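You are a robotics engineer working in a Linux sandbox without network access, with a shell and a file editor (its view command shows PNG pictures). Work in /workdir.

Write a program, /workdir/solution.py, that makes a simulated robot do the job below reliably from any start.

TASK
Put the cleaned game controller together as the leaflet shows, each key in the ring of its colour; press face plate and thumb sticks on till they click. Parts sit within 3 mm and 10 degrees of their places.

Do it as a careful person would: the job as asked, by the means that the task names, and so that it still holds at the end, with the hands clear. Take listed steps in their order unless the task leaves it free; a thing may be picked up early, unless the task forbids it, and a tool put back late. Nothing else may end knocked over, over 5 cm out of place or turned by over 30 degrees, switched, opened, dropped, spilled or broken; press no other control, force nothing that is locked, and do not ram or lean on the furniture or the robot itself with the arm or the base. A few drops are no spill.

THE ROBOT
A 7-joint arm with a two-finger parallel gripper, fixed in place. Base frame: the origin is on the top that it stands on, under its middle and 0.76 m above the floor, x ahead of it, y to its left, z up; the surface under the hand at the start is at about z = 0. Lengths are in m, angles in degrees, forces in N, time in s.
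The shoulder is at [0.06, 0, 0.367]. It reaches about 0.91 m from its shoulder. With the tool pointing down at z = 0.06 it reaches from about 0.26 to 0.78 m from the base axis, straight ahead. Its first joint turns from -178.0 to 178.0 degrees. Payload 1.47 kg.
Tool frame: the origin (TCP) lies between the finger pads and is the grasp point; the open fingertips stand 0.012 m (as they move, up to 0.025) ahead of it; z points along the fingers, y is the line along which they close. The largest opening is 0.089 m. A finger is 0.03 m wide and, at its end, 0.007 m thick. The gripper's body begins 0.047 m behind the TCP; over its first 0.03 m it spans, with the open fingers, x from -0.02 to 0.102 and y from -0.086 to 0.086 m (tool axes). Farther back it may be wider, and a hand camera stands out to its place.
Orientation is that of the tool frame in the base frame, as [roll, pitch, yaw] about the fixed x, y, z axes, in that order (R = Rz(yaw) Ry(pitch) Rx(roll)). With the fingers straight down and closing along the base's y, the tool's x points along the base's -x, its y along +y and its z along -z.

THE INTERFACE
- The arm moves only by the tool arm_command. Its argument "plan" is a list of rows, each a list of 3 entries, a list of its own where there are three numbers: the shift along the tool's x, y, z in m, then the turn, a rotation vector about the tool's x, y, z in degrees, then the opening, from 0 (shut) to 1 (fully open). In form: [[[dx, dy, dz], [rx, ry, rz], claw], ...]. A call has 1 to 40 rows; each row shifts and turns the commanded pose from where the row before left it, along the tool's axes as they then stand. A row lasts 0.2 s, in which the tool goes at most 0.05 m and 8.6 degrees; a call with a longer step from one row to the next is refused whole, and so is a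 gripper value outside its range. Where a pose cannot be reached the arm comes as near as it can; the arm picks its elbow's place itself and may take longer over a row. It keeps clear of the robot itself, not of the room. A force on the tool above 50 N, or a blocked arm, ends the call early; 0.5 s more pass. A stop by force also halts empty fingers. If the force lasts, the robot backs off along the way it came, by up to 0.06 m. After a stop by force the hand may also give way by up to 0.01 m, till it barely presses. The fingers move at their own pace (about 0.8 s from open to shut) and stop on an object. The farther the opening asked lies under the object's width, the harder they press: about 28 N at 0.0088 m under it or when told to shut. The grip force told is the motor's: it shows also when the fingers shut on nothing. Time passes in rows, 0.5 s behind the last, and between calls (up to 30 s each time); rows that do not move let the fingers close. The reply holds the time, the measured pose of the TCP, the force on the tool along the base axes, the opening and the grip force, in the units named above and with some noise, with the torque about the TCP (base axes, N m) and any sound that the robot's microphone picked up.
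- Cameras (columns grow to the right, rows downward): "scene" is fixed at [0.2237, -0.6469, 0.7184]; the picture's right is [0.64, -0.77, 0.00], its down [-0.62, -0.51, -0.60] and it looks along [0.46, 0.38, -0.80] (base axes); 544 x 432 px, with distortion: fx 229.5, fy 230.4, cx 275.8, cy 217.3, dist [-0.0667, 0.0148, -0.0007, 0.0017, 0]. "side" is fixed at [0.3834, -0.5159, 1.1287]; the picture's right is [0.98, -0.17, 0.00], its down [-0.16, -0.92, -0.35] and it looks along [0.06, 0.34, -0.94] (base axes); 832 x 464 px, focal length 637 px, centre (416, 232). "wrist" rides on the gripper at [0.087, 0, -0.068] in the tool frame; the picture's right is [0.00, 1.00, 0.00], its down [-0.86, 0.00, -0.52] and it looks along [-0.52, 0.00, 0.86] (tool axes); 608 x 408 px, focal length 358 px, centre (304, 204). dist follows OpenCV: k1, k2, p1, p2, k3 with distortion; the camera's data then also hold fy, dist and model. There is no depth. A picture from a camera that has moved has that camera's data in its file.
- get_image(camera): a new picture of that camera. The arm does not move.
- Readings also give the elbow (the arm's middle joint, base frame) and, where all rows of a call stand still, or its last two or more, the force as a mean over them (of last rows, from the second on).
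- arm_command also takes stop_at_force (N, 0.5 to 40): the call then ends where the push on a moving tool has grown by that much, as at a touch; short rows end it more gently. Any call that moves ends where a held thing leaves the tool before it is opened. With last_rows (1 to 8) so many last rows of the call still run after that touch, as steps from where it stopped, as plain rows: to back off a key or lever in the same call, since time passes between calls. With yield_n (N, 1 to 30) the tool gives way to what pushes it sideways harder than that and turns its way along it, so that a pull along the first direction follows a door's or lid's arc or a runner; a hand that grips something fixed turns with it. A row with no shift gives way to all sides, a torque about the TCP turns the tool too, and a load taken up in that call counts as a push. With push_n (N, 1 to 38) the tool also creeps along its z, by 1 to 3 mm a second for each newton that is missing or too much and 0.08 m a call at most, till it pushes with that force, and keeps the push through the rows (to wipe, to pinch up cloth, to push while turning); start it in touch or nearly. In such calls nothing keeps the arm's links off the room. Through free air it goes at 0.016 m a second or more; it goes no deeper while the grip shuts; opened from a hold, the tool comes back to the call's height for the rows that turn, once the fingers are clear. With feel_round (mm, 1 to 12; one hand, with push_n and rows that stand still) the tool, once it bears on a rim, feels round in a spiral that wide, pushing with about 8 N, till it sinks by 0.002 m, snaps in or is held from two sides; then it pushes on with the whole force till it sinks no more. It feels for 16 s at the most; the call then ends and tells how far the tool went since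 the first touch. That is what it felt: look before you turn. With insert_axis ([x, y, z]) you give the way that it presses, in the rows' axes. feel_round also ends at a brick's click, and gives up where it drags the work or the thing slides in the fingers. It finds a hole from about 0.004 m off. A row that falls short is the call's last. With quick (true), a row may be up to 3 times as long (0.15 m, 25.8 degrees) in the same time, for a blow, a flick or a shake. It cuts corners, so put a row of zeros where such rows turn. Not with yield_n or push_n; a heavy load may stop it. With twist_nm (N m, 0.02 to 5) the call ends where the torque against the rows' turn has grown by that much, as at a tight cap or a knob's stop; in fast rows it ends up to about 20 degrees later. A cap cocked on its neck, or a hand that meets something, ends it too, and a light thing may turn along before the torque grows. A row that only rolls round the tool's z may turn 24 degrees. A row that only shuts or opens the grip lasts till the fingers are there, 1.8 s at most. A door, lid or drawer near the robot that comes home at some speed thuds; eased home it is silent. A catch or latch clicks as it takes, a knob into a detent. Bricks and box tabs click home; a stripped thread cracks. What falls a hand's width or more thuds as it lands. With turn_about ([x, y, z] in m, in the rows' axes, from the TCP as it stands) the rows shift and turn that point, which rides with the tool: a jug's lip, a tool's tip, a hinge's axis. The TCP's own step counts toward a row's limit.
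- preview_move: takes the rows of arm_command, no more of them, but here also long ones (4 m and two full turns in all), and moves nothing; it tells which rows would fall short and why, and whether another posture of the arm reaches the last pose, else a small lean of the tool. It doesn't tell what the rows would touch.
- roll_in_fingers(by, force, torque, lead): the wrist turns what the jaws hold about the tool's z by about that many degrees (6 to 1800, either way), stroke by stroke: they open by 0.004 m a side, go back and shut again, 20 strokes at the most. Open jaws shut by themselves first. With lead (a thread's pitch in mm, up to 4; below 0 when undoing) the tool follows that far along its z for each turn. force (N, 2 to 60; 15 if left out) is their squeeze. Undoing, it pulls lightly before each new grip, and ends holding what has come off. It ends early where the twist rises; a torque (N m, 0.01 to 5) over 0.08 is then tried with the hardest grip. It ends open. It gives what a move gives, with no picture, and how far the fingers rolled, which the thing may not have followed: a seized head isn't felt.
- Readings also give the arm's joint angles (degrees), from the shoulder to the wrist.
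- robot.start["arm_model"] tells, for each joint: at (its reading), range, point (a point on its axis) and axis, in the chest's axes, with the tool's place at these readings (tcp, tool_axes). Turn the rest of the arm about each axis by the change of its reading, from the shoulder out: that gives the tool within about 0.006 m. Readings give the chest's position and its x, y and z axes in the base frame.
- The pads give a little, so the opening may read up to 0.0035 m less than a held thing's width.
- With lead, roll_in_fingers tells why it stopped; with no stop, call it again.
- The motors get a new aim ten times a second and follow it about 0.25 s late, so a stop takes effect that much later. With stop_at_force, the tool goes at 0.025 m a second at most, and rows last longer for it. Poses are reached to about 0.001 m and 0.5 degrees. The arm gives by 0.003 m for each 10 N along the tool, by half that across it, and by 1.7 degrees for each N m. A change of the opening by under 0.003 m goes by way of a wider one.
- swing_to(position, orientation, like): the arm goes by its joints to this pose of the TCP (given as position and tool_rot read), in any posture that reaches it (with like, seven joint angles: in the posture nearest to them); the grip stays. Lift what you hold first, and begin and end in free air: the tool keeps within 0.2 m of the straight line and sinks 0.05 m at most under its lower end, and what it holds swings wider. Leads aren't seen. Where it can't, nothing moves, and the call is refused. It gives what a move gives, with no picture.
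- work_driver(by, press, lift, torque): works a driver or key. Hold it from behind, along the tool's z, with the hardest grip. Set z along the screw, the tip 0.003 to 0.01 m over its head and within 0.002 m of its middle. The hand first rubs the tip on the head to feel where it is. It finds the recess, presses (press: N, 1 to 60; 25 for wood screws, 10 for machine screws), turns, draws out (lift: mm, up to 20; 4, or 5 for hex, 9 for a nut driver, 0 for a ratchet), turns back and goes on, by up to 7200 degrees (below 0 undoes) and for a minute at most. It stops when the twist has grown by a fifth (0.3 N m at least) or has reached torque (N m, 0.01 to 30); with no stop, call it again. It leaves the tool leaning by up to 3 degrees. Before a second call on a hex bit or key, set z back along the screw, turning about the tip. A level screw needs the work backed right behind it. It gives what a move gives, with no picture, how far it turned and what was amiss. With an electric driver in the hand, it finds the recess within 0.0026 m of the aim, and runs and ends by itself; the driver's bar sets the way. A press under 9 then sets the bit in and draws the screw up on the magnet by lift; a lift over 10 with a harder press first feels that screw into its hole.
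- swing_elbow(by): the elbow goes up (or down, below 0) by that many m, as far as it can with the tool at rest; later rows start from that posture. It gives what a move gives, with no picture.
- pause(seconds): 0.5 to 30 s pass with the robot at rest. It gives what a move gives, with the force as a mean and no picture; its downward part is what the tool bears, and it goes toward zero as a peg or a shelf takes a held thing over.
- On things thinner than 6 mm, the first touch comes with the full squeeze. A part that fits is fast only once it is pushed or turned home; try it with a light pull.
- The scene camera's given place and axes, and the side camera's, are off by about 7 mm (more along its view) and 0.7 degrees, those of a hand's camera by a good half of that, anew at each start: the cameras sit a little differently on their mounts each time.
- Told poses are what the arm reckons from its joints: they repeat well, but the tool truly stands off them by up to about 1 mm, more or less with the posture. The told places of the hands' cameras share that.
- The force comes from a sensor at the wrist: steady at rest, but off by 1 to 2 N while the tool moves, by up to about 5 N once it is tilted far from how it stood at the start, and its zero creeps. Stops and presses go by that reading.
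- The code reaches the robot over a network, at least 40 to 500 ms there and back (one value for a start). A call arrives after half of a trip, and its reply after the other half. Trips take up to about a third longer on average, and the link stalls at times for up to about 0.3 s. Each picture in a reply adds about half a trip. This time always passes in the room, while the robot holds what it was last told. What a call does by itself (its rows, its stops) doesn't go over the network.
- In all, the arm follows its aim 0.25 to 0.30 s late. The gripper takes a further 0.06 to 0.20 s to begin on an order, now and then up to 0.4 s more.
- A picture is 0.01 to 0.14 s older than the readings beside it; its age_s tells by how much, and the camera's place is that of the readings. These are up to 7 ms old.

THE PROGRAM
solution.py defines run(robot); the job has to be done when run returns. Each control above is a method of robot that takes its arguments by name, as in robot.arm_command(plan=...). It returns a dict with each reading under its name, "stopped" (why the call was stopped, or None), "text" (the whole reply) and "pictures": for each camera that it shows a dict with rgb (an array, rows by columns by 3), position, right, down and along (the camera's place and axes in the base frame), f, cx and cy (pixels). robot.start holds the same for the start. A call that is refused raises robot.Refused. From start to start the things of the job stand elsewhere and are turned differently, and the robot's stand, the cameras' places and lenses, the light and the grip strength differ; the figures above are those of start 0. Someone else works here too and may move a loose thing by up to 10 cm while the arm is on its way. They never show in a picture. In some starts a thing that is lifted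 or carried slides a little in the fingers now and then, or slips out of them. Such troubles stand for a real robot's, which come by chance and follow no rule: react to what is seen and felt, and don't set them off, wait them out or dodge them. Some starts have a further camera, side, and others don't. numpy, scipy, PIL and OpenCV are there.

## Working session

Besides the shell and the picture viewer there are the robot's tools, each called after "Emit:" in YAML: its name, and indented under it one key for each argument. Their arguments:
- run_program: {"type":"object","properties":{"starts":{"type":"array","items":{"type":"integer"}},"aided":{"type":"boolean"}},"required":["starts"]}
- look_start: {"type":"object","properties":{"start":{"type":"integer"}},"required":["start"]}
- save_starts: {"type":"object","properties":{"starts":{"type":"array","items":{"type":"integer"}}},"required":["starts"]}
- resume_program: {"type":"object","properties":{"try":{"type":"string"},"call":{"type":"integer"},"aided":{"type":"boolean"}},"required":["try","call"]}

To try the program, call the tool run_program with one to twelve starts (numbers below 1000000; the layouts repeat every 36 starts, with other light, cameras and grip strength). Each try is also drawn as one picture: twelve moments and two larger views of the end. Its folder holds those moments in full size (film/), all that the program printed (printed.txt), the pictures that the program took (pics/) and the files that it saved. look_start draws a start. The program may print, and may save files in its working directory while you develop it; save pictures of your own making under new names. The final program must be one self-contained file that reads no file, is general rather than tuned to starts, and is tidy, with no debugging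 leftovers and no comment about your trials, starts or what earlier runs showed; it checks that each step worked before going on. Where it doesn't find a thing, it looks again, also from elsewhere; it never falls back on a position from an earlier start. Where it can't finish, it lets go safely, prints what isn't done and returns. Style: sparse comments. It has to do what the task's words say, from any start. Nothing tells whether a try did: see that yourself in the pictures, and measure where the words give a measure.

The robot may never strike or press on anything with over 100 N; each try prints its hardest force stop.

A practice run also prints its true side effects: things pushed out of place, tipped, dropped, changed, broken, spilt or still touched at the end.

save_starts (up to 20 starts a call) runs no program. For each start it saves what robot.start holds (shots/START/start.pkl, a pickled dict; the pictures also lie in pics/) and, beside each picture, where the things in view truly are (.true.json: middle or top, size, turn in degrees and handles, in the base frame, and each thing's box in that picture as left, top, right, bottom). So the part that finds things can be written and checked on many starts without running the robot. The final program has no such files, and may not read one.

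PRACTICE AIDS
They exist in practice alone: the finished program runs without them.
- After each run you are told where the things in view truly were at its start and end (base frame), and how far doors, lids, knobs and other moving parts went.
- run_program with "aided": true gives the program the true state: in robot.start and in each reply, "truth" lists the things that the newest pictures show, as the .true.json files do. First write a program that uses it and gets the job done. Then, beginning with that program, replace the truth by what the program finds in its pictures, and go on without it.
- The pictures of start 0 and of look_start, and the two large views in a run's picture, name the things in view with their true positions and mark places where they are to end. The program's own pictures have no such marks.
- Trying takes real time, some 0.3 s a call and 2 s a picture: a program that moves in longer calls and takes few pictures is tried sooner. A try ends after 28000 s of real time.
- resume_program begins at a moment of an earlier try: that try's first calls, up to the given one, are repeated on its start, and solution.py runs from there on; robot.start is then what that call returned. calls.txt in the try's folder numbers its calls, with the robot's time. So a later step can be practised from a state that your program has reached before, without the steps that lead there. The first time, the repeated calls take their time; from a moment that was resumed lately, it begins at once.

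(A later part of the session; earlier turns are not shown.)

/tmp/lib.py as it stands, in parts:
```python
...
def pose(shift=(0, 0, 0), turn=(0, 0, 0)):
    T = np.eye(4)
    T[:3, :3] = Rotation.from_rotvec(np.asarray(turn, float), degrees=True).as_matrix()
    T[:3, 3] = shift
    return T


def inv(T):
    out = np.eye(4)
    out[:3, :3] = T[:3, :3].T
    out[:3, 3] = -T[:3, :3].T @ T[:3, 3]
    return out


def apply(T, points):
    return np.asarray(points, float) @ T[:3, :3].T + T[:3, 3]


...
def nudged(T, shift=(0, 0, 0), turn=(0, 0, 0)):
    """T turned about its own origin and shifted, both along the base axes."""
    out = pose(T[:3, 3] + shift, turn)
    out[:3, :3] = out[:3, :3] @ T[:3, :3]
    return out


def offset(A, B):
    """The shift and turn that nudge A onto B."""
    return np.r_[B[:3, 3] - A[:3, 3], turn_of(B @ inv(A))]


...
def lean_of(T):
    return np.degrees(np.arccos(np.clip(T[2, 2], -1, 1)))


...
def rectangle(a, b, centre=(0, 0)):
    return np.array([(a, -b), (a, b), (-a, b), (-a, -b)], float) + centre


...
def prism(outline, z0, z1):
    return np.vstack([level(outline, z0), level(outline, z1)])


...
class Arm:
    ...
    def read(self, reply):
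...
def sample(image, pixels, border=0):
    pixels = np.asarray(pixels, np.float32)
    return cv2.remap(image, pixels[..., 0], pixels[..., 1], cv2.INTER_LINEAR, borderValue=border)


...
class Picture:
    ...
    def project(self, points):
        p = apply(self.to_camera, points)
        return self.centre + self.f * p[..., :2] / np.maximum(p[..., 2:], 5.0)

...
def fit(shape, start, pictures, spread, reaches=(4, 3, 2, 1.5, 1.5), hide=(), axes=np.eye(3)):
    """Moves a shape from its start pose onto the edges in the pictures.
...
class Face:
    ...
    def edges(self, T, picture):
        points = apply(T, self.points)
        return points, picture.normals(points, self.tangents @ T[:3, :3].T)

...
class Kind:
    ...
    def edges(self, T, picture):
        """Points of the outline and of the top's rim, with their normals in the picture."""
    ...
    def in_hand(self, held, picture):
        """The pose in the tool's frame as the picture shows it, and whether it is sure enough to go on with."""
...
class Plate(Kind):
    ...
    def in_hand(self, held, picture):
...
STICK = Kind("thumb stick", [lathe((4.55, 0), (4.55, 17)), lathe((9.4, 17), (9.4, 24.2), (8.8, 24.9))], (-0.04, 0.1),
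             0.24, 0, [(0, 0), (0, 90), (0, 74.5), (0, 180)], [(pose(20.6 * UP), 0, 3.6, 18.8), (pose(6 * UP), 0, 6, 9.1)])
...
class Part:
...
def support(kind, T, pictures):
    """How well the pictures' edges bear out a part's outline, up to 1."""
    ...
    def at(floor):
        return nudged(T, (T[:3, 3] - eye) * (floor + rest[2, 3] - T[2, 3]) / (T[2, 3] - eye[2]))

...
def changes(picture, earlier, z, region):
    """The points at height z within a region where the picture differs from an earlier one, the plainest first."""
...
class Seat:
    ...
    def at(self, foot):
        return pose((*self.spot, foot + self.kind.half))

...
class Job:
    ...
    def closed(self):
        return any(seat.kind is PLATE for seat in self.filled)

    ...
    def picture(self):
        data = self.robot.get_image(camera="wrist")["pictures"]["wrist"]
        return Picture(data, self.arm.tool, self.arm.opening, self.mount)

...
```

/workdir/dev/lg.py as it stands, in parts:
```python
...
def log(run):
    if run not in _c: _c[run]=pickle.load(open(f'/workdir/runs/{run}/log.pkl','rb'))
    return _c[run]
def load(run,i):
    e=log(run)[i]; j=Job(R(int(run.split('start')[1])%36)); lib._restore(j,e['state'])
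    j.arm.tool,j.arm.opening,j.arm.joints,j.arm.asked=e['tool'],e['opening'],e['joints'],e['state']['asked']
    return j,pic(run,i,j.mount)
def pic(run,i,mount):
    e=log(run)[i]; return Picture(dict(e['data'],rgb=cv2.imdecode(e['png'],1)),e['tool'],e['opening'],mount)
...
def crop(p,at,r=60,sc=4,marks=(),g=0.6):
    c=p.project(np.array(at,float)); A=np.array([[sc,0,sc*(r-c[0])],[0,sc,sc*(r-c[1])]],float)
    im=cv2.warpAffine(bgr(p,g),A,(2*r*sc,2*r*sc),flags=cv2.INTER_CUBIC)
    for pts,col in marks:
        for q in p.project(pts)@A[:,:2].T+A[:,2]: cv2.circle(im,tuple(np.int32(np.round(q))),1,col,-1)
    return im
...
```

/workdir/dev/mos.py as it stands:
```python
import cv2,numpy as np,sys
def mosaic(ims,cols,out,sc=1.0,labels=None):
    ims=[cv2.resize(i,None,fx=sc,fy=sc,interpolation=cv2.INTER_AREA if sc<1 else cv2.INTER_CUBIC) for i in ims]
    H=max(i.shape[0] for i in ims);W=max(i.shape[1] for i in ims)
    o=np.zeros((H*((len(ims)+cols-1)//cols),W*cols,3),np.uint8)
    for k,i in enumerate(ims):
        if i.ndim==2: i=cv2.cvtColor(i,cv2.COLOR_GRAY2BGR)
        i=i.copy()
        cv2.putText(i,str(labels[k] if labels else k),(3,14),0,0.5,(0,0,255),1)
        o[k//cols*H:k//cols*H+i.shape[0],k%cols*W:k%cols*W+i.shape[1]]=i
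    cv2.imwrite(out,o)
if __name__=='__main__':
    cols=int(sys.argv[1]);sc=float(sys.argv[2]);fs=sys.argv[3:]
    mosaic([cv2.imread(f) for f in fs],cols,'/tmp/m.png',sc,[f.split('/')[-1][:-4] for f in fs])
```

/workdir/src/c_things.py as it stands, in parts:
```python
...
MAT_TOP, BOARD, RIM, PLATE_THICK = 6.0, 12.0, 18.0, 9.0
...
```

```bash
cd /workdir && grep -v "no route" runs/047_start120/notes.txt | sed -n '/sits face plate/,$p' | cut -c1-160 | head -80; python dev/lg.py 3 1.0 047_start44:24,28,37,38,39,91
```

```text
 573 p68 sits face plate [-0.0 0.0 -0.0] 0.81 0.01
 588 p71 found thumb stick [327.9 -76.1  6.1] 0.11 0.88
 588 p71 hold [ 2.0 0.0 27.4] 0.00 18.80 7.20 8.90
 601 p72 hover [-0.9 -0.0 -0.0] 0.95 0.82
 608 p72 gripped 18.90 [ 0.4 0.9 -0.6]
 615 p72 TROUBLE the held thing left the tool; the commanded pose is now the measured one
 623 p73 changes []
 629 p75 found thumb stick [200.2  9.4 11.4] 0.13 0.77
 629 p75 hold [10.5 0.0 27.4] 0.00 18.80 7.20 10.16
 644 p76 hover [ 0.3 0.6 -0.0] 0.80 0.61
 651 p76 gripped 18.90 [-0.2 0.6 -1.0]
 660 p77 in hand [-0.8 -0.5 1.1] 0.70
 660 p77 shell [-0.7 1.4 0.6 -0.8] 0.86
 666 p77 down [0.3 0.4] 29.11 27.50
 669 p77 circled [-0.6 0.4] 24.59
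 672 p77 push 7 65.60 None [ 1.0 -0.9 4.8]
 675 p77 push 11 61.10 snap [ 0.0 -1.0 10.4]
 683 p78 shell [-0.5 1.4 0.6 -1.0] 0.87
 683 p78 sits thumb stick [-0.2 0.5 0.2] 0.78 0.01
 692 p81 found thumb stick [199.9 -9.5  8.9] 74.48 0.60
 692 p81 restage thumb stick 74.48 0.00 [-1.9 0.0 27.3] 7.14 [-0.0 85.0 12.4] 15.98 15.98
 704 p82 hover [ 1.2 0.5 -0.0] 0.76 0.65
 712 p82 gripped 18.40 [-1.4 -0.2 0.3]
 749 p84 found thumb stick [-1.3 84.6 11.9] 0.04 0.76
 749 p84 hold [ 0.0 0.0 27.4] 0.00 18.80 7.20 9.73
 763 p85 hover [-0.4 -0.1 0.0] 0.90 0.74
 770 p85 gripped 18.90 [ 0.7 0.5 -0.6]
 775 p86 in hand [-1.8 0.2 0.3] 0.58
 775 p86 shell [ 0.1 0.9 0.7 -1.3] 0.93
 781 p86 down [-0.5 -0.8] 28.53 27.50
 784 p86 circled [1.0 0.8] 25.04
 787 p86 push 7 71.40 None [ 0.2 -1.1 6.1]
 790 p86 push 11 71.40 None [-1.8 -0.7 12.2]
 793 p86 push 15 71.30 None [-2.3 -0.2 14.8]
 807 p86 push 15 82.00 None [-5.2 0.4 15.4]
 810 p86 push 20 82.00 None [-5.4 -0.2 17.7]
 812 p86 push 25 81.90 None [-7.7 0.1 26.3]
 818 p87 shell [-0.0 1.0 0.6 -0.7] 0.88
 818 p87 sits thumb stick [-1.0 -0.3 0.1] 0.48 0.01
 826 p89 shell [-0.3 1.1 0.8 -0.8] 0.90
 826 p89 sits face plate [-0.0 -0.0 0.0] 0.77 0.03
 826 p89 sits thumb stick [ 0.1 -0.1 -0.1] 0.81 0.01
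 826 p89 sits thumb stick [ 0.0 0.9 -0.0] 0.11 0.00
 828 p90 shell [ 0.0 0.7 0.5 -0.8] 0.82
 828 p90 sits thumb stick [-0.1 0.2 0.0] 0.05 0.01
 831 p91 shell [-0.6 1.5 0.6 -0.8] 0.80
 831 p91 sits thumb stick [-0.0 -0.4 -0.0] 0.02 0.01
 838 p92 shell [-0.3 1.4 0.6 -0.8] 0.70
 838 p92 sits thumb stick [0.1 0.0 0.1] -0.03 0.00
 849 p92 push 18 82.00 None [-4.9 -0.1 17.5]
 854 p93 shell [-0.1 1.3 0.5 -0.9] 0.70
 854 p93 sits thumb stick [-0.2 -0.1 0.1] -0.02 0.00
 857 p94 shell [-0.0 1.5 0.4 -0.8] 0.86
 857 p94 sits thumb stick [-0.3 -0.0 -0.2] 0.15 0.00
 860 p95 shell [ 0.2 1.4 0.4 -0.9] 0.87
 860 p95 sits thumb stick [ 0.7 -0.5 -0.0] -0.00 0.05
 860 p95 TROUBLE the thumb stick is not in its place
 870 p96 changes [6.7 5.8]
 881 p99 fallen thumb stick [-76.7 -10.2 24.3] 91.18 0.15
 896 p102 fallen thumb stick [-71.8 -30.0 28.0] 118.87 0.20
 991 p115 TROUBLE no thumb stick is in sight
1268 p132 TROUBLE no thumb stick is in sight
1275 p132 TROUBLE no thumb stick is in sight
1423 p145 TROUBLE no thumb stick is in sight
1526 p158 TROUBLE no thumb stick is in sight
1637 p171 TROUBLE no thumb stick is in sight
1732 p184 TROUBLE no thumb stick is in sight
```

View /tmp/m.png

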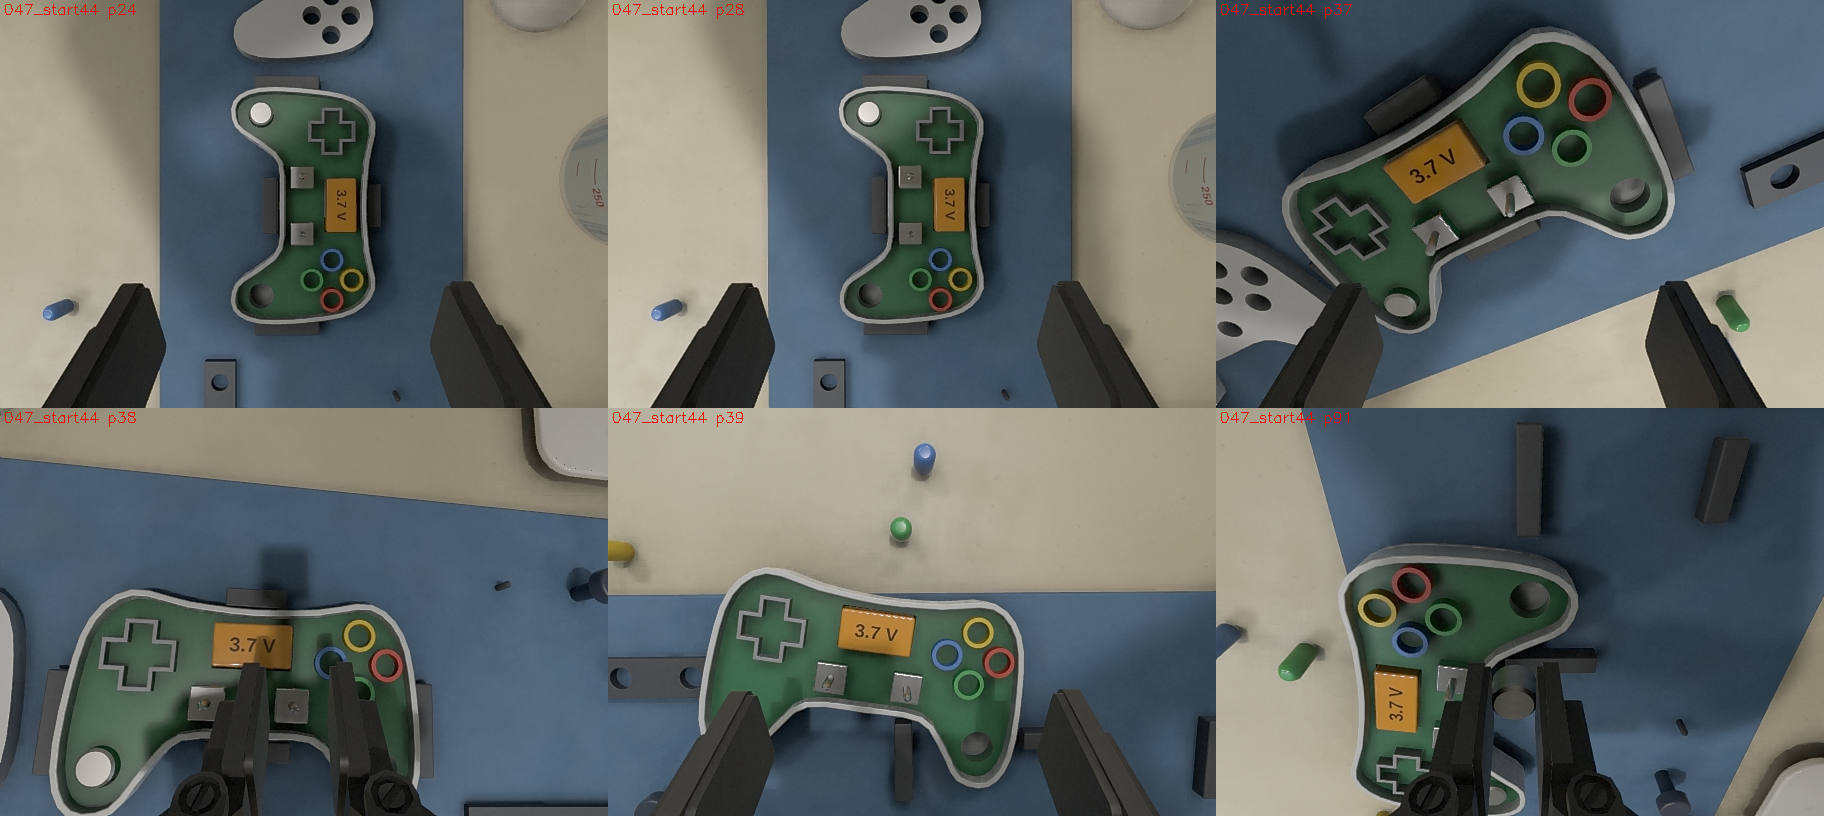

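```bash
cd /workdir && cat > dev/t_tmp.py <<'E'
from lg import *
def dmap(picture, earlier, z, region):
    size, ground = picture.f / (picture.eye[2] - z), picture.ground(z)
    now, then = (np.log(cv2.GaussianBlur(rgb, (0, 0), 1) + 15) for rgb in (picture.rgb, sample(earlier.rgb, earlier.project(ground))))
    return now,then
ims=[]
for run,a,b in (('047_start44',24,28),('047_start120',88,96)):
    j,p=load(run,b); q=pic(run,a,j.mount)
    print(offset(q.tool,p.tool), log(run)[a]['data'].get('age_s'), log(run)[b]['data'].get('age_s'))
    z=MAT_TOP+RIM+9*j.closed()
    now,then=dmap(p,q,z,None)
    ims+= [np.uint8(q.rgb),np.uint8(p.rgb),np.uint8((128+300*(now-then)).clip(0,255))]
    print(apply(inv(j.bench),changes(p,q,z,apply(j.shell, prism(rectangle(100, 65), 0, 30)))))
mosaic(ims,3,'/tmp/m.png',1.0,['']*6)
E
python dev/t_tmp.py
```

```text
[-0.2  0.  -0.6 -0.  -0.  -0.2] 0.019 0.026
changes [14.9 14.  11.6  9.5  7.9  7.6  7.6  5.2]
[[-41.4 -61.5  18.1]
 [ 69.5 -55.4  18.1]
 [ 20.8  -6.4  18.1]
 [-69.2  60.8  18.1]
 [ 70.6  18.2  18.1]
 [-18.6  -6.3  18.1]
 [ 16.9  20.4  18.1]
 [ 75.1  -2.6  18.1]]
[ 0.2  0.3 -0.1 -0.1  0.2 -0.2] 0.043 0.036
changes [6.7 5.8]
[[-85.8  -4.5  26.6]
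 [-90.8 -24.9  26.6]]
```

View /tmp/m.png

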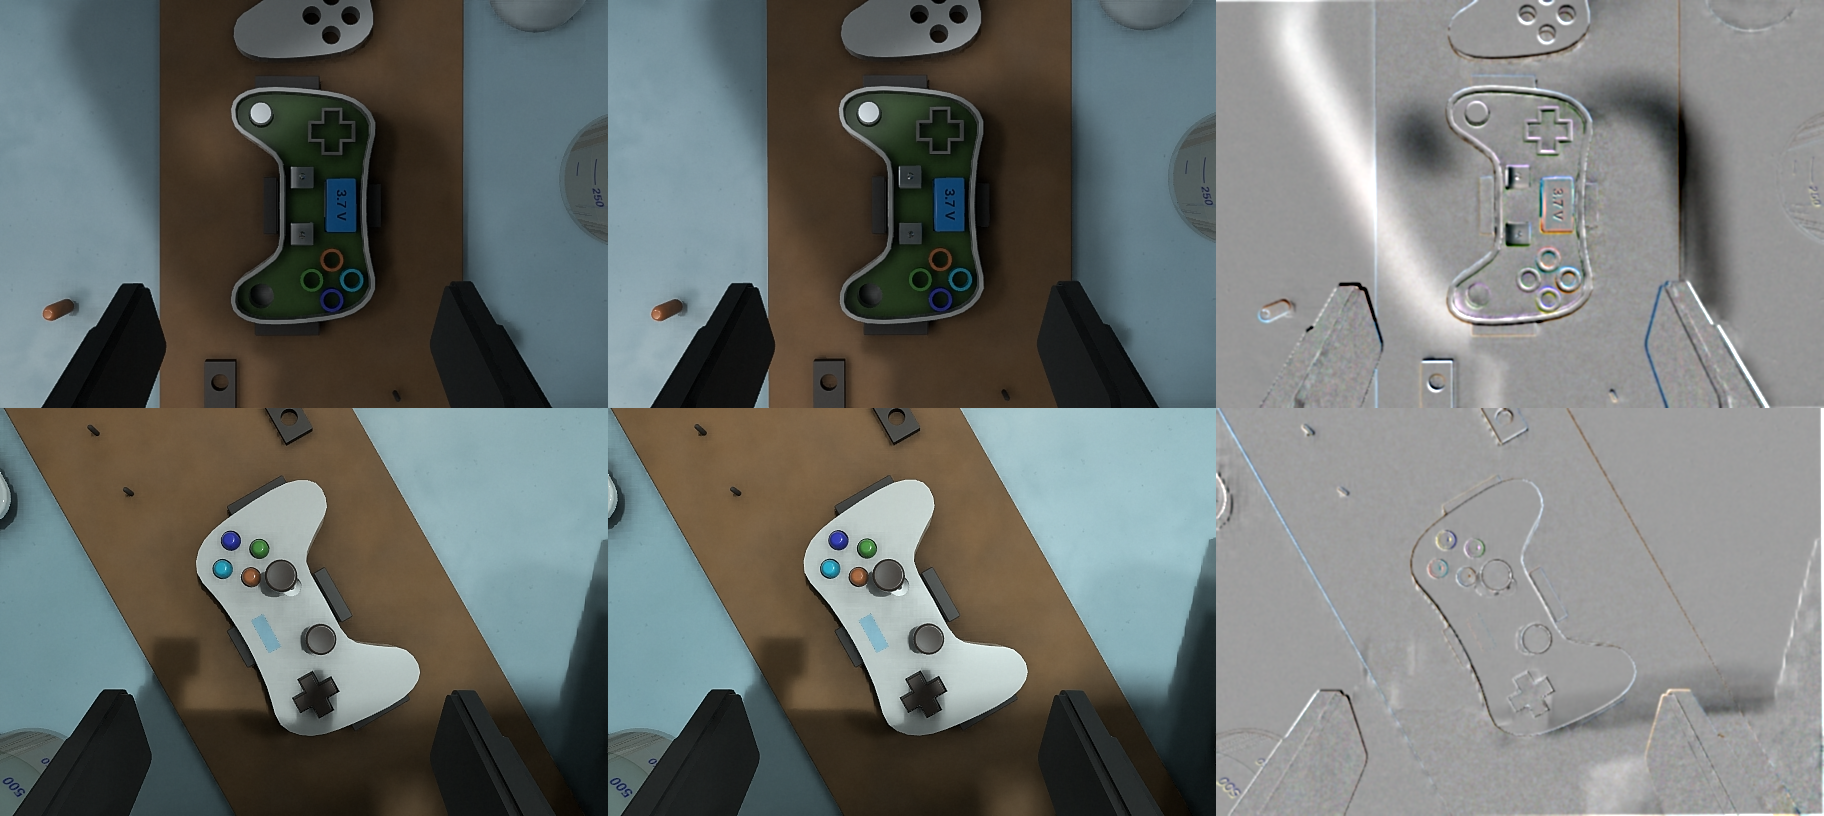

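```bash
cd /workdir && cat > dev/t_tmp.py <<'E'
from lg import *
run='047_start120'
ims=[]
for i in (77,86):
    j,p=load(run,i); T=p.tool@j.load.held
    held,sure=STICK.in_hand(j.load.held,p)
    ims.append(crop(p,T[:3,3],70,4,[(STICK.edges(T,p)[0],(0,255,255)),(STICK.edges(p.tool@held,p)[0],(0,0,255))]))
    ims.append(crop(p,T[:3,3],70,4))
for i in (87,90):
    j,p=load(run,i); s=j.seats[-1]; T=j.shell@s.at(s.home)
    ims.append(crop(p,T[:3,3],70,4,[(s.edges(T,p)[0],(0,255,255))]))
mosaic(ims,3,'/tmp/m.png',1.0,['']*6)
E
python dev/t_tmp.py; grep -h -B3 -A3 "push 15 " runs/04[4-7]*/notes.txt | cut -c1-100 | head -120
```

```text
in hand [-0.8 -0.5  1.1] 0.6986301369863014
in hand [-1.8  0.2  0.3] 0.581081081081081
 661 p85 circled [-0.9 0.8] 23.09
 664 p85 push 7 66.20 None [-3.7 0.4 7.0]
 666 p85 push 11 65.00 None [-4.0 -0.1 10.7]
 669 p85 push 15 60.60 snap [-6.3 1.6 13.8]
 676 p86 shell [1.6 1.0 0.6 0.1] 0.93
 676 p86 sits thumb stick [ 0.5 -0.4 -0.2] 0.63 0.01
 681 p88 shell [1.3 0.8 1.0 0.1] 0.91
--
 727 p99 down [-0.7 0.4] 23.71 27.50
 730 p99 push 7 66.80 None [-2.4 0.2 6.9]
 733 p99 push 11 64.30 None [-2.1 -0.5 9.0]
 735 p99 push 15 61.50 snap [-4.1 1.4 14.6]
 742 p100 shell [ 1.8 -0.7 0.6 -0.1] 0.90
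 742 p100 sits thumb stick [ 0.4 -0.2 0.1] 0.71 0.01
 748 p102 shell [ 1.6 -0.1 0.5 -0.1] 0.94
--
 682 p87 down [-0.2 0.5] 21.69 27.50
 685 p87 push 7 66.60 None [-2.5 0.3 8.3]
 688 p87 push 11 64.30 None [-1.5 0.6 8.4]
 691 p87 push 15 62.20 snap [-4.3 0.7 14.4]
 698 p88 shell [ 1.2 -1.4 1.0 -1.0] 0.88
 698 p88 sits thumb stick [ 0.7 -0.2 -0.0] 0.61 0.02
 705 p90 shell [ 0.9 -1.5 1.0 -1.0] 0.89
--
 620 p76 circled [-1.7 0.4] 23.79
 622 p76 push 7 67.20 None [-2.1 0.9 6.9]
 625 p76 push 11 66.10 None [-2.7 0.3 10.5]
 628 p76 push 15 62.00 snap [-5.3 0.7 15.8]
 636 p77 shell [-0.2 -2.6 0.7 -0.5] 0.83
 636 p77 sits thumb stick [ 0.5 -0.1 0.5] 0.73 0.00
 641 p79 shell [-0.4 -2.7 0.8 -0.6] 0.89
--
 631 p79 down [1.2 0.4] 21.91 27.50
 634 p79 push 7 67.10 None [-0.5 1.8 6.4]
 637 p79 push 11 64.60 None [-0.8 2.2 8.7]
 639 p79 push 15 62.10 snap [-1.8 3.8 13.1]
 646 p80 shell [-2.3 0.8 0.6 0.9] 0.82
 646 p80 sits thumb stick [ 0.2 -0.5 0.2] 0.71 0.01
 652 p82 shell [-2.4 1.1 0.9 0.9] 0.92
--
 784 p86 circled [1.0 0.8] 25.04
 787 p86 push 7 71.40 None [ 0.2 -1.1 6.1]
 790 p86 push 11 71.40 None [-1.8 -0.7 12.2]
 793 p86 push 15 71.30 None [-2.3 -0.2 14.8]
 807 p86 push 15 82.00 None [-5.2 0.4 15.4]
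 810 p86 push 20 82.00 None [-5.4 -0.2 17.7]
 812 p86 push 25 81.90 None [-7.7 0.1 26.3]
 818 p87 shell [-0.0 1.0 0.6 -0.7] 0.88
--
 669 p91 circled [-0.3 0.7] 24.23
 672 p91 push 7 66.30 None [-4.0 -1.0 6.5]
 674 p91 push 11 65.00 None [-2.9 -0.2 11.3]
 677 p91 push 15 60.90 snap [-5.1 1.2 14.4]
 684 p92 shell [ 0.5 1.8 0.6 -0.5] 0.85
 684 p92 sits thumb stick [ 0.5 -0.3 0.5] 0.71 0.01
 692 p94 shell [ 0.3 1.5 1.0 -0.5] 0.91
--
 562 p76 down [-0.2 0.0] 27.43 27.50
 565 p76 push 7 67.90 None [-1.8 -1.1 7.0]
 568 p76 push 11 66.80 None [-1.9 -2.0 9.6]
 570 p76 push 15 66.20 None [-3.0 -3.1 14.9]
 584 p76 push 15 74.10 snap [-4.7 -3.7 14.3]
 589 p77 shell [-0.0 1.1 0.8 -0.9] 0.90
 589 p77 sits thumb stick [ 0.2 0.2 -0.1] 0.63 0.01
 594 p79 shell [ 0.0 0.8 0.8 -0.8] 0.92
--
 667 p84 down [-0.0 0.0] 23.25 27.50
 670 p84 push 7 67.60 None [-1.6 0.4 6.7]
 673 p84 push 11 67.10 None [-2.5 1.5 10.7]
 676 p84 push 15 66.50 None [-3.9 1.1 16.7]
 690 p84 push 15 72.60 snap [-7.3 1.7 16.4]
 695 p85 shell [ 1.2 1.0 0.8 -0.2] 0.89
 695 p85 sits thumb stick [ 0.2 -0.1 -0.2] 0.70 0.01
 702 p87 shell [ 0.9 1.1 0.8 -0.1] 0.93
```

View /tmp/m.png

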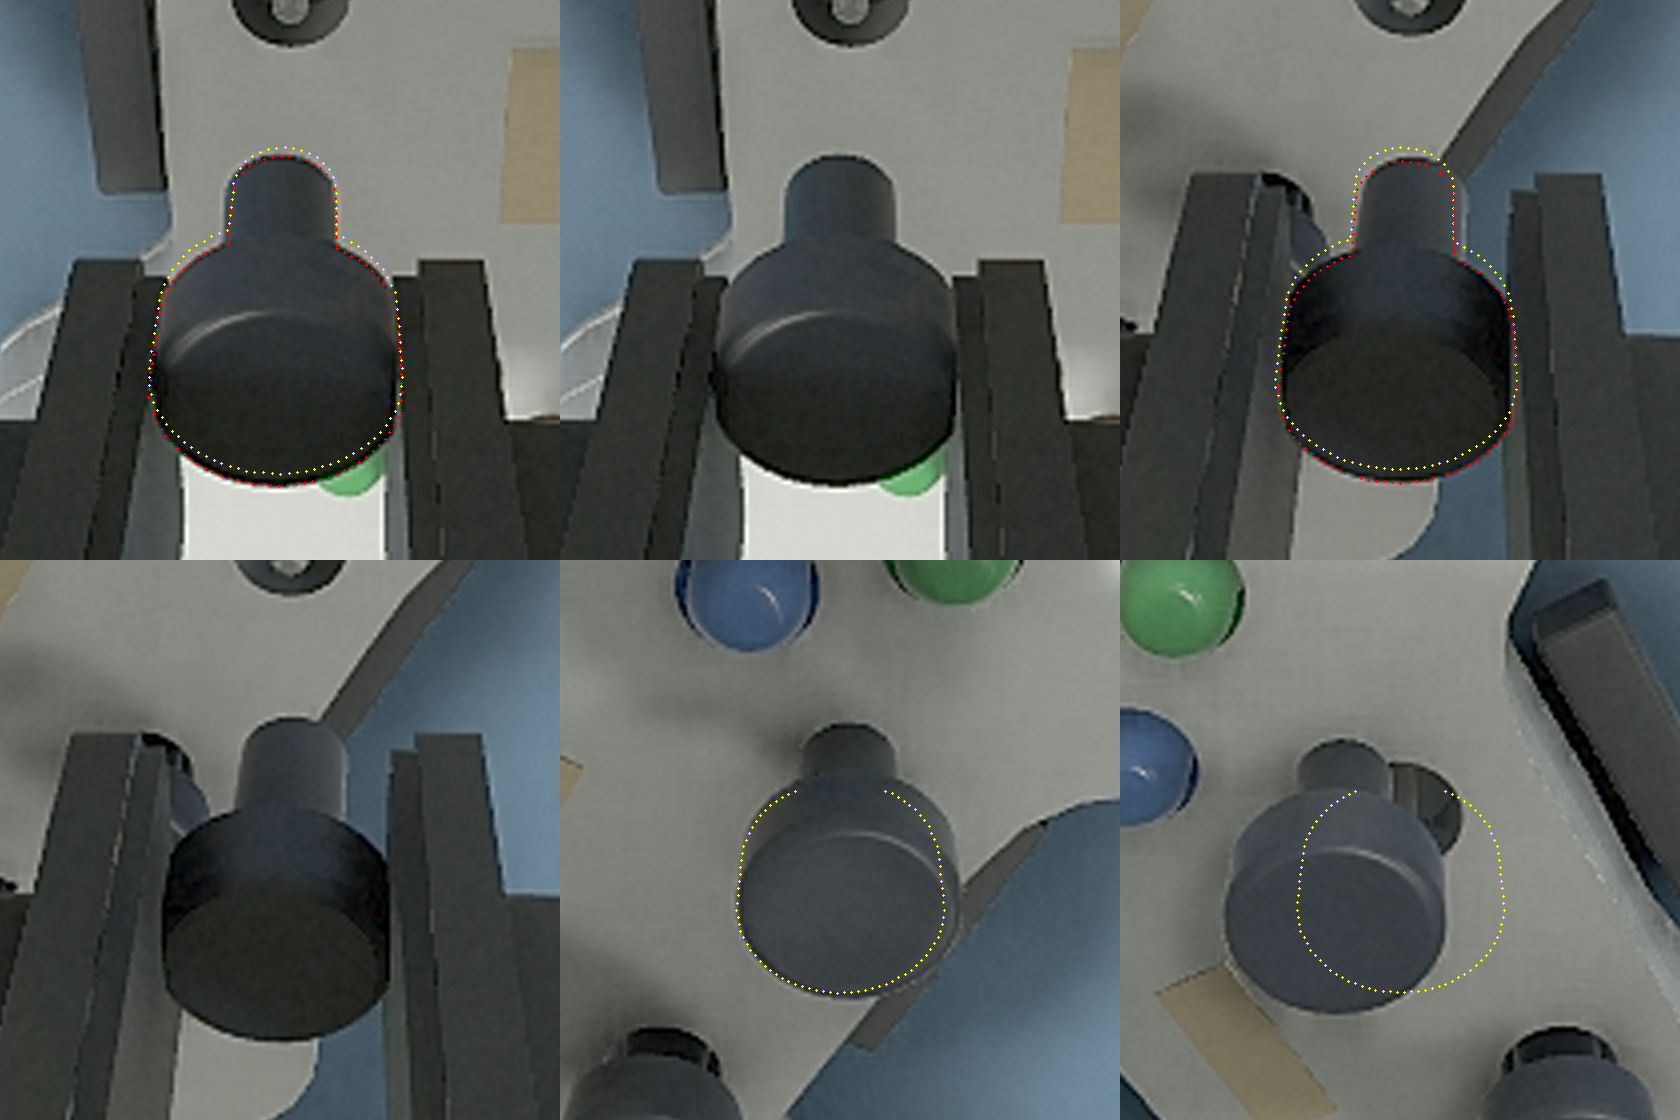

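```bash
cd /workdir && cat > dev/t_tmp.py <<'E'
from lg import *
run='047_start120'
j,p=load(run,87); P=[pic(run,i,j.mount) for i in (87,90,91,92)]
s=j.seats[-1]; T=j.shell@s.at(27)
best=max((fit(STICK,T@pose((x,y,0)),P,(3,3,2,3,3,0.1)) for x in (-6,-3,0,3,6) for y in (-6,-3,0,3,6)),key=lambda f:f[1])
print(apply(inv(j.shell),best[0][:3,3]),lean_of(best[0]),best[1], s.spot)
j,p=load(run,86)
print('tool x in shell',inv(j.shell)[:3,:3]@p.tool[:3,0], j.load.held[:3,3])
g=j.load.held
for sp in ((0.7, 0.1, 0.3, 0.1, 2, 0.1),(3,0.3,3,0.1,2,0.1),(5,0.3,5,0.1,5,0.1)):
  for k in (0,2,4,6,8):
    T,sh=fit(STICK,p.tool@nudged(g,(-1.8-0.7*k,0,0.7*k)),[p],sp,(4,3,2,1.5,1.5,1.5),(),p.tool[:3,:3]); print(sp,k,offset(g,inv(p.tool)@T),round(sh,2),round(support(STICK,T,[p]),2))
E
python dev/t_tmp.py; awk '$1>768 && $1<800' runs/047_start120/moves.txt | cut -c1-90
```

```text
[24.5  1.9 38.9] 0.6862302796373536 0.6721698113207547 (19.0, -0.85)
tool x in shell [ 0.9  0.5 -0. ] [ 0.7  0.  26.8]
(0.7, 0.1, 0.3, 0.1, 2, 0.1) 0 [-1.5  0.  -0.  -0.   0.5  0. ] 0.62 0.7
(0.7, 0.1, 0.3, 0.1, 2, 0.1) 2 [-3.1  0.1  1.2 -0.  -0.7  0. ] 0.66 0.63
(0.7, 0.1, 0.3, 0.1, 2, 0.1) 4 [-4.8  0.   2.6  0.  -2.  -0. ] 0.47 0.55
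(0.7, 0.1, 0.3, 0.1, 2, 0.1) 6 [-6.4  0.   4.   0.  -0.4  0. ] 0.51 0.47
(0.7, 0.1, 0.3, 0.1, 2, 0.1) 8 [-8.  -0.1  5.4  0.   2.2 -0. ] 0.43 0.41
(3, 0.3, 3, 0.1, 2, 0.1) 0 [-0.3  0.3 -1.1 -0.  -0.3 -0. ] 0.61 0.73
(3, 0.3, 3, 0.1, 2, 0.1) 2 [-0.4  0.3 -1.  -0.  -0.2 -0. ] 0.61 0.73
(3, 0.3, 3, 0.1, 2, 0.1) 4 [-0.5  0.3 -0.9 -0.  -0.2  0. ] 0.58 0.73
(3, 0.3, 3, 0.1, 2, 0.1) 6 [-0.7  0.3 -0.7 -0.   0.   0. ] 0.58 0.74
(3, 0.3, 3, 0.1, 2, 0.1) 8 [-1.7  0.2  0.2 -0.   1.4  0. ] 0.64 0.7
(5, 0.3, 5, 0.1, 5, 0.1) 0 [-0.   0.4 -1.3 -0.  -0.7 -0. ] 0.66 0.71
(5, 0.3, 5, 0.1, 5, 0.1) 2 [-0.   0.4 -1.3 -0.  -0.6 -0. ] 0.64 0.71
(5, 0.3, 5, 0.1, 5, 0.1) 4 [-0.2  0.3 -1.1 -0.  -0.4 -0. ] 0.64 0.72
(5, 0.3, 5, 0.1, 5, 0.1) 6 [-0.3  0.3 -1.  -0.  -0.3 -0. ] 0.61 0.73
(5, 0.3, 5, 0.1, 5, 0.1) 8 [-0.4  0.3 -1.  -0.  -0.3 -0. ] 0.61 0.73
 769.7 [-1.3 85.1 38.7] t-0 w18.9 F[-0.4 -0.2  0.2]   q[7.4, 21.1, 0.6, 151.5, 0.2, 7.3, 1
 772.4 [ -1.   84.1 102.2] t-0 w18.9 F[-0.4 -0.   0.1]   q[7.6, 6.8, 0.3, 153.5, 0.6, 19.5
 775.4 [ 17.7  -1.2 102. ] t-0 w18.9 F[-0.2 -0.2  0.2]   q[-4.8, -0.1, 0.1, 163.1, 0.0, 17
 778.2 [18.5  0.5 75. ] t-0 w18.9 F[-0.5 -0.2  0.2]   q[-4.8, 7.3, 0.1, 162.2, -0.2, 10.5,
 781.0 [18.6  0.5 68.7] t-0 w18.9 F[-0.2 -0.1  1.3]  stopped in row 9: the force on the to
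 784.2 [20.6 -0.2 65.2] t-0 w18.9 F[ 2.3 -0.3  0.7]   q[-4.9, 10.2, 0.0, 161.4, 0.0, 8.9, 
 787.2 [20.7  0.2 65. ] t-0 w18.9 F[ 0.9 -0.6  6.1]   q[-5.0, 10.2, 0.2, 161.3, 0.2, 8.8, 
 790.1 [20.8  0.6 65. ] t-0 w18.9 F[-0.8 -1.8 12.2]   q[-5.1, 10.3, 0.2, 161.3, 0.3, 8.8, 
 793.2 [21.   1.  64.9] t-0 w18.9 F[-1.5 -1.8 14.8]   q[-5.1, 10.3, 0.3, 161.2, 0.4, 8.8, 
 795.9 [20.8  1.  65. ] t-0 w24.4 F[-0.3 -0.1  0.5]   q[-5.1, 10.3, 0.3, 161.3, 0.4, 8.7, 
 797.8 [19.5  0.7 80.3] t-0 w24.4 F[-0.3 -0.3  0.2]   q[-5.0, 6.0, 0.3, 162.1, 0.4, 12.1, 
```

```bash
cd /workdir && cat > dev/t_stat.py <<'E'
import re,glob,sys,collections,numpy as np
S=collections.defaultdict(list)
num=lambda s:[float(x) for x in re.findall(r'-?\d+\.?\d*',s)]
for d in sorted(sum((glob.glob('/workdir/runs/'+a+'*') for a in sys.argv[1:]),[])):
    try: L=open(d+'/notes.txt').read().split('\n')
    except: continue
    kind=None
    for i,l in enumerate(L):
        m=re.search(r'found ([a-z ]+) \[',l)
        if m: kind=m.group(1); kind='key' if kind.split()[0] in('blue','red','green','yellow') else kind
        if ' in hand ' in l and 'gripped' in L[i-1] and kind!='face plate' and 'down' in L[i+2]:
            v=num(l.split('in hand')[1]); dn=num(L[i+2].split('down')[1]); g=num(L[i-1].split('gripped')[1])
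            n=0
            while 'circled' in L[i+3+n]: n+=1
            again='in hand' in L[i+3+n]
            S[kind].append(v+dn[:3]+[n,again,g[3]])
            if kind=='thumb stick': print(d[-14:],v,dn[:3],n,again,g[1:])
for k,v in S.items():
    v=np.array(v); print(k,len(v),'mean',v.mean(0).round(2),'sd',v.std(0).round(2))
E
python dev/t_stat.py 043 044 045 046 047
```

```text
ns/044_start46 [-0.1, 0.1, 1.6, 0.81] [-0.2, 0.5, 23.43] 0 False [0.4, -1.3, -0.1]
ns/044_start46 [-1.7, 0.2, -0.1, 0.68] [0.8, 0.1, 27.81] 2 True [-0.1, 1.1, -0.5]
ns/044_start55 [-0.8, -0.2, 1.2, 0.91] [0.1, -0.3, 22.73] 0 False [-0.9, 0.4, -0.3]
ns/044_start55 [-0.8, -0.3, 0.7, 0.83] [-0.7, 0.4, 23.71] 0 False [0.5, -0.3, -0.1]
ns/044_start64 [-0.6, 0.5, -0.3, 0.84] [0.2, 0.6, 29.29] 1 False [-1.0, 0.1, -0.6]
ns/044_start64 [-0.6, -0.1, 0.5, 0.72] [-0.3, 0.2, 28.26] 1 False [-0.0, 0.4, -1.1]
ns/045_start57 [-0.6, -0.2, 0.7, 0.94] [-0.2, 0.2, 22.01] 0 False [0.1, 0.1, -0.4]
ns/045_start57 [-1.8, 0.1, -0.4, 0.57] [1.5, 1.2, 29.16] 2 False [0.0, 0.4, -0.9]
ns/045_start70 [-0.7, -0.3, 1.0, 0.87] [0.0, -0.4, 28.13] 1 False [0.1, 0.1, 0.7]
ns/045_start70 [-0.3, -0.1, -0.3, 0.61] [-0.0, 0.7, 24.92] 0 False [-0.8, 0.2, -1.8]
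ns/045_start71 [-0.3, -0.2, 4.1, 0.93] [-0.4, -0.3, 21.82] 0 False [-0.6, 0.0, -0.3]
ns/045_start71 [-0.3, 0.3, 0.7, 0.92] [0.3, -0.0, 24.36] 0 False [0.2, 0.6, -0.6]
ns/045_start84 [1.0, -0.4, -2.4, 0.8] [0.1, -0.7, 22.93] 0 False [-0.1, 0.4, -0.9]
ns/045_start84 [-1.1, 0.5, 0.2, 0.74] [-0.2, 0.5, 21.69] 0 False [0.1, -0.2, -0.5]
ns/046_start39 [-1.2, 0.3, 1.3, 0.82] [-0.2, -0.4, 21.74] 0 False [0.1, 0.4, -0.2]
ns/046_start39 [-0.1, 0.1, 1.4, 0.73] [-0.3, 0.5, 22.85] 0 False [-0.0, 0.2, -0.3]
ns/046_start41 [-0.1, -0.1, -2.7, 0.85] [0.2, -0.2, 24.6] 0 False [-0.1, 0.6, -0.8]
ns/046_start41 [-1.8, 0.2, 0.4, 0.69] [0.5, -0.0, 28.99] 2 False [0.6, -0.3, -0.1]
ns/046_start42 [-1.4, 0.3, 0.7, 0.79] [-0.4, 0.9, 29.36] 1 False [-0.4, -0.3, -0.4]
ns/046_start42 [0.3, -0.6, 0.9, 0.69] [-0.3, 0.3, 22.19] 0 False [-0.2, 0.0, -0.9]
ns/046_start43 [-1.6, 0.3, -0.1, 0.54] [-1.0, 0.1, 23.19] 0 False [0.3, -0.3, -1.6]
ns/046_start43 [-0.3, 0.2, -0.1, 0.81] [-0.7, 0.2, 23.46] 0 False [-0.0, 0.2, -0.4]
ns/046_start90 [-0.4, 0.2, 0.9, 0.95] [-0.7, 0.2, 21.71] 0 False [-0.7, 0.2, -0.7]
ns/046_start90 [-0.5, -0.1, 0.4, 0.81] [1.2, 0.4, 21.91] 0 False [-0.4, 0.0, -0.2]
s/047_start120 [-0.8, -0.5, 1.1, 0.7] [0.3, 0.4, 29.11] 1 False [-0.2, 0.6, -1.0]
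s/047_start120 [-1.8, 0.2, 0.3, 0.58] [-0.5, -0.8, 28.53] 1 False [0.7, 0.5, -0.6]
s/047_start137 [-0.4, -0.1, -0.1, 0.73] [1.2, 0.3, 29.58] 1 False [0.1, -0.6, -0.8]
s/047_start137 [-1.4, 0.3, -0.6, 0.73] [-0.4, 0.7, 27.53] 1 False [-0.6, -0.4, -1.4]
ns/047_start45 [-0.3, 0.2, 0.8, 0.95] [0.4, 0.4, 22.71] 0 False [0.7, -0.0, -0.0]
ns/047_start45 [-1.9, -0.5, 0.6, 0.77] [-0.2, 0.0, 27.43] 0 False [0.2, 0.4, -0.3]
ns/047_start47 [-0.4, -0.1, 0.9, 0.85] [0.4, -0.2, 24.27] 0 False [-0.3, 0.6, 0.4]
ns/047_start47 [-0.3, -0.6, 0.7, 0.77] [-0.3, 0.1, 23.7] 0 False [-0.0, 0.5, -1.1]
ns/047_start53 [-0.4, 0.0, 0.8, 0.87] [-0.1, 0.2, 24.38] 0 False [1.2, -0.3, -0.3]
ns/047_start53 [-0.9, -0.2, 0.4, 0.88] [-0.6, -0.5, 23.63] 0 False [0.5, 0.6, -0.5]
ns/047_start73 [-1.7, 0.2, 0.5, 0.65] [-0.3, -0.6, 28.54] 1 False [-0.3, -0.3, -0.9]
ns/047_start73 [-0.2, -0.6, -0.6, 0.74] [-0.1, 0.2, 29.56] 2 False [-0.4, 0.1, -0.5]
ns/047_start76 [-0.0, 0.1, 1.1, 0.93] [-0.1, -0.4, 22.18] 0 False [0.3, 0.7, -0.6]
ns/047_start76 [-0.2, -0.0, 0.8, 0.95] [-0.0, 0.0, 23.25] 0 False [-0.4, -0.5, -0.6]
motor 54 mean [-0.06 -0.08  0.44  0.85 -0.02  0.08 12.01  0.3   0.15 -0.69] sd [0.5  0.19 0.35 0.06 0.44 0.39 3.08 0.71 0.36 0.43]
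battery 26 mean [-0.02 -0.25  2.44  0.79 -0.03  0.05  6.47  0.15  0.   -0.45] sd [0.64 0.39 1.82 0.12 0.32 0.42 1.98 0.36 0.   0.42]
cross key 24 mean [-0.37 -0.06  1.37  0.77  0.04 -0.04 13.27  0.42  0.   -0.58] sd [0.52 0.35 1.06 0.07 0.4  0.26 2.11 0.57 0.   0.52]
key 95 mean [-0.14 -0.11  2.16  0.87  0.05 -0.04 13.74  0.38  0.   -0.81] sd [0.54 0.12 0.88 0.12 0.34 0.33 2.33 0.55 0.   0.43]
thumb stick 38 mean [-7.000e-01 -2.000e-02  4.500e-01  7.900e-01 -3.000e-02  1.200e-01
  2.512e+01  4.500e-01  3.000e-02 -5.600e-01] sd [0.66 0.3  1.06 0.11 0.53 0.44 2.85 0.68 0.16 0.48]
```

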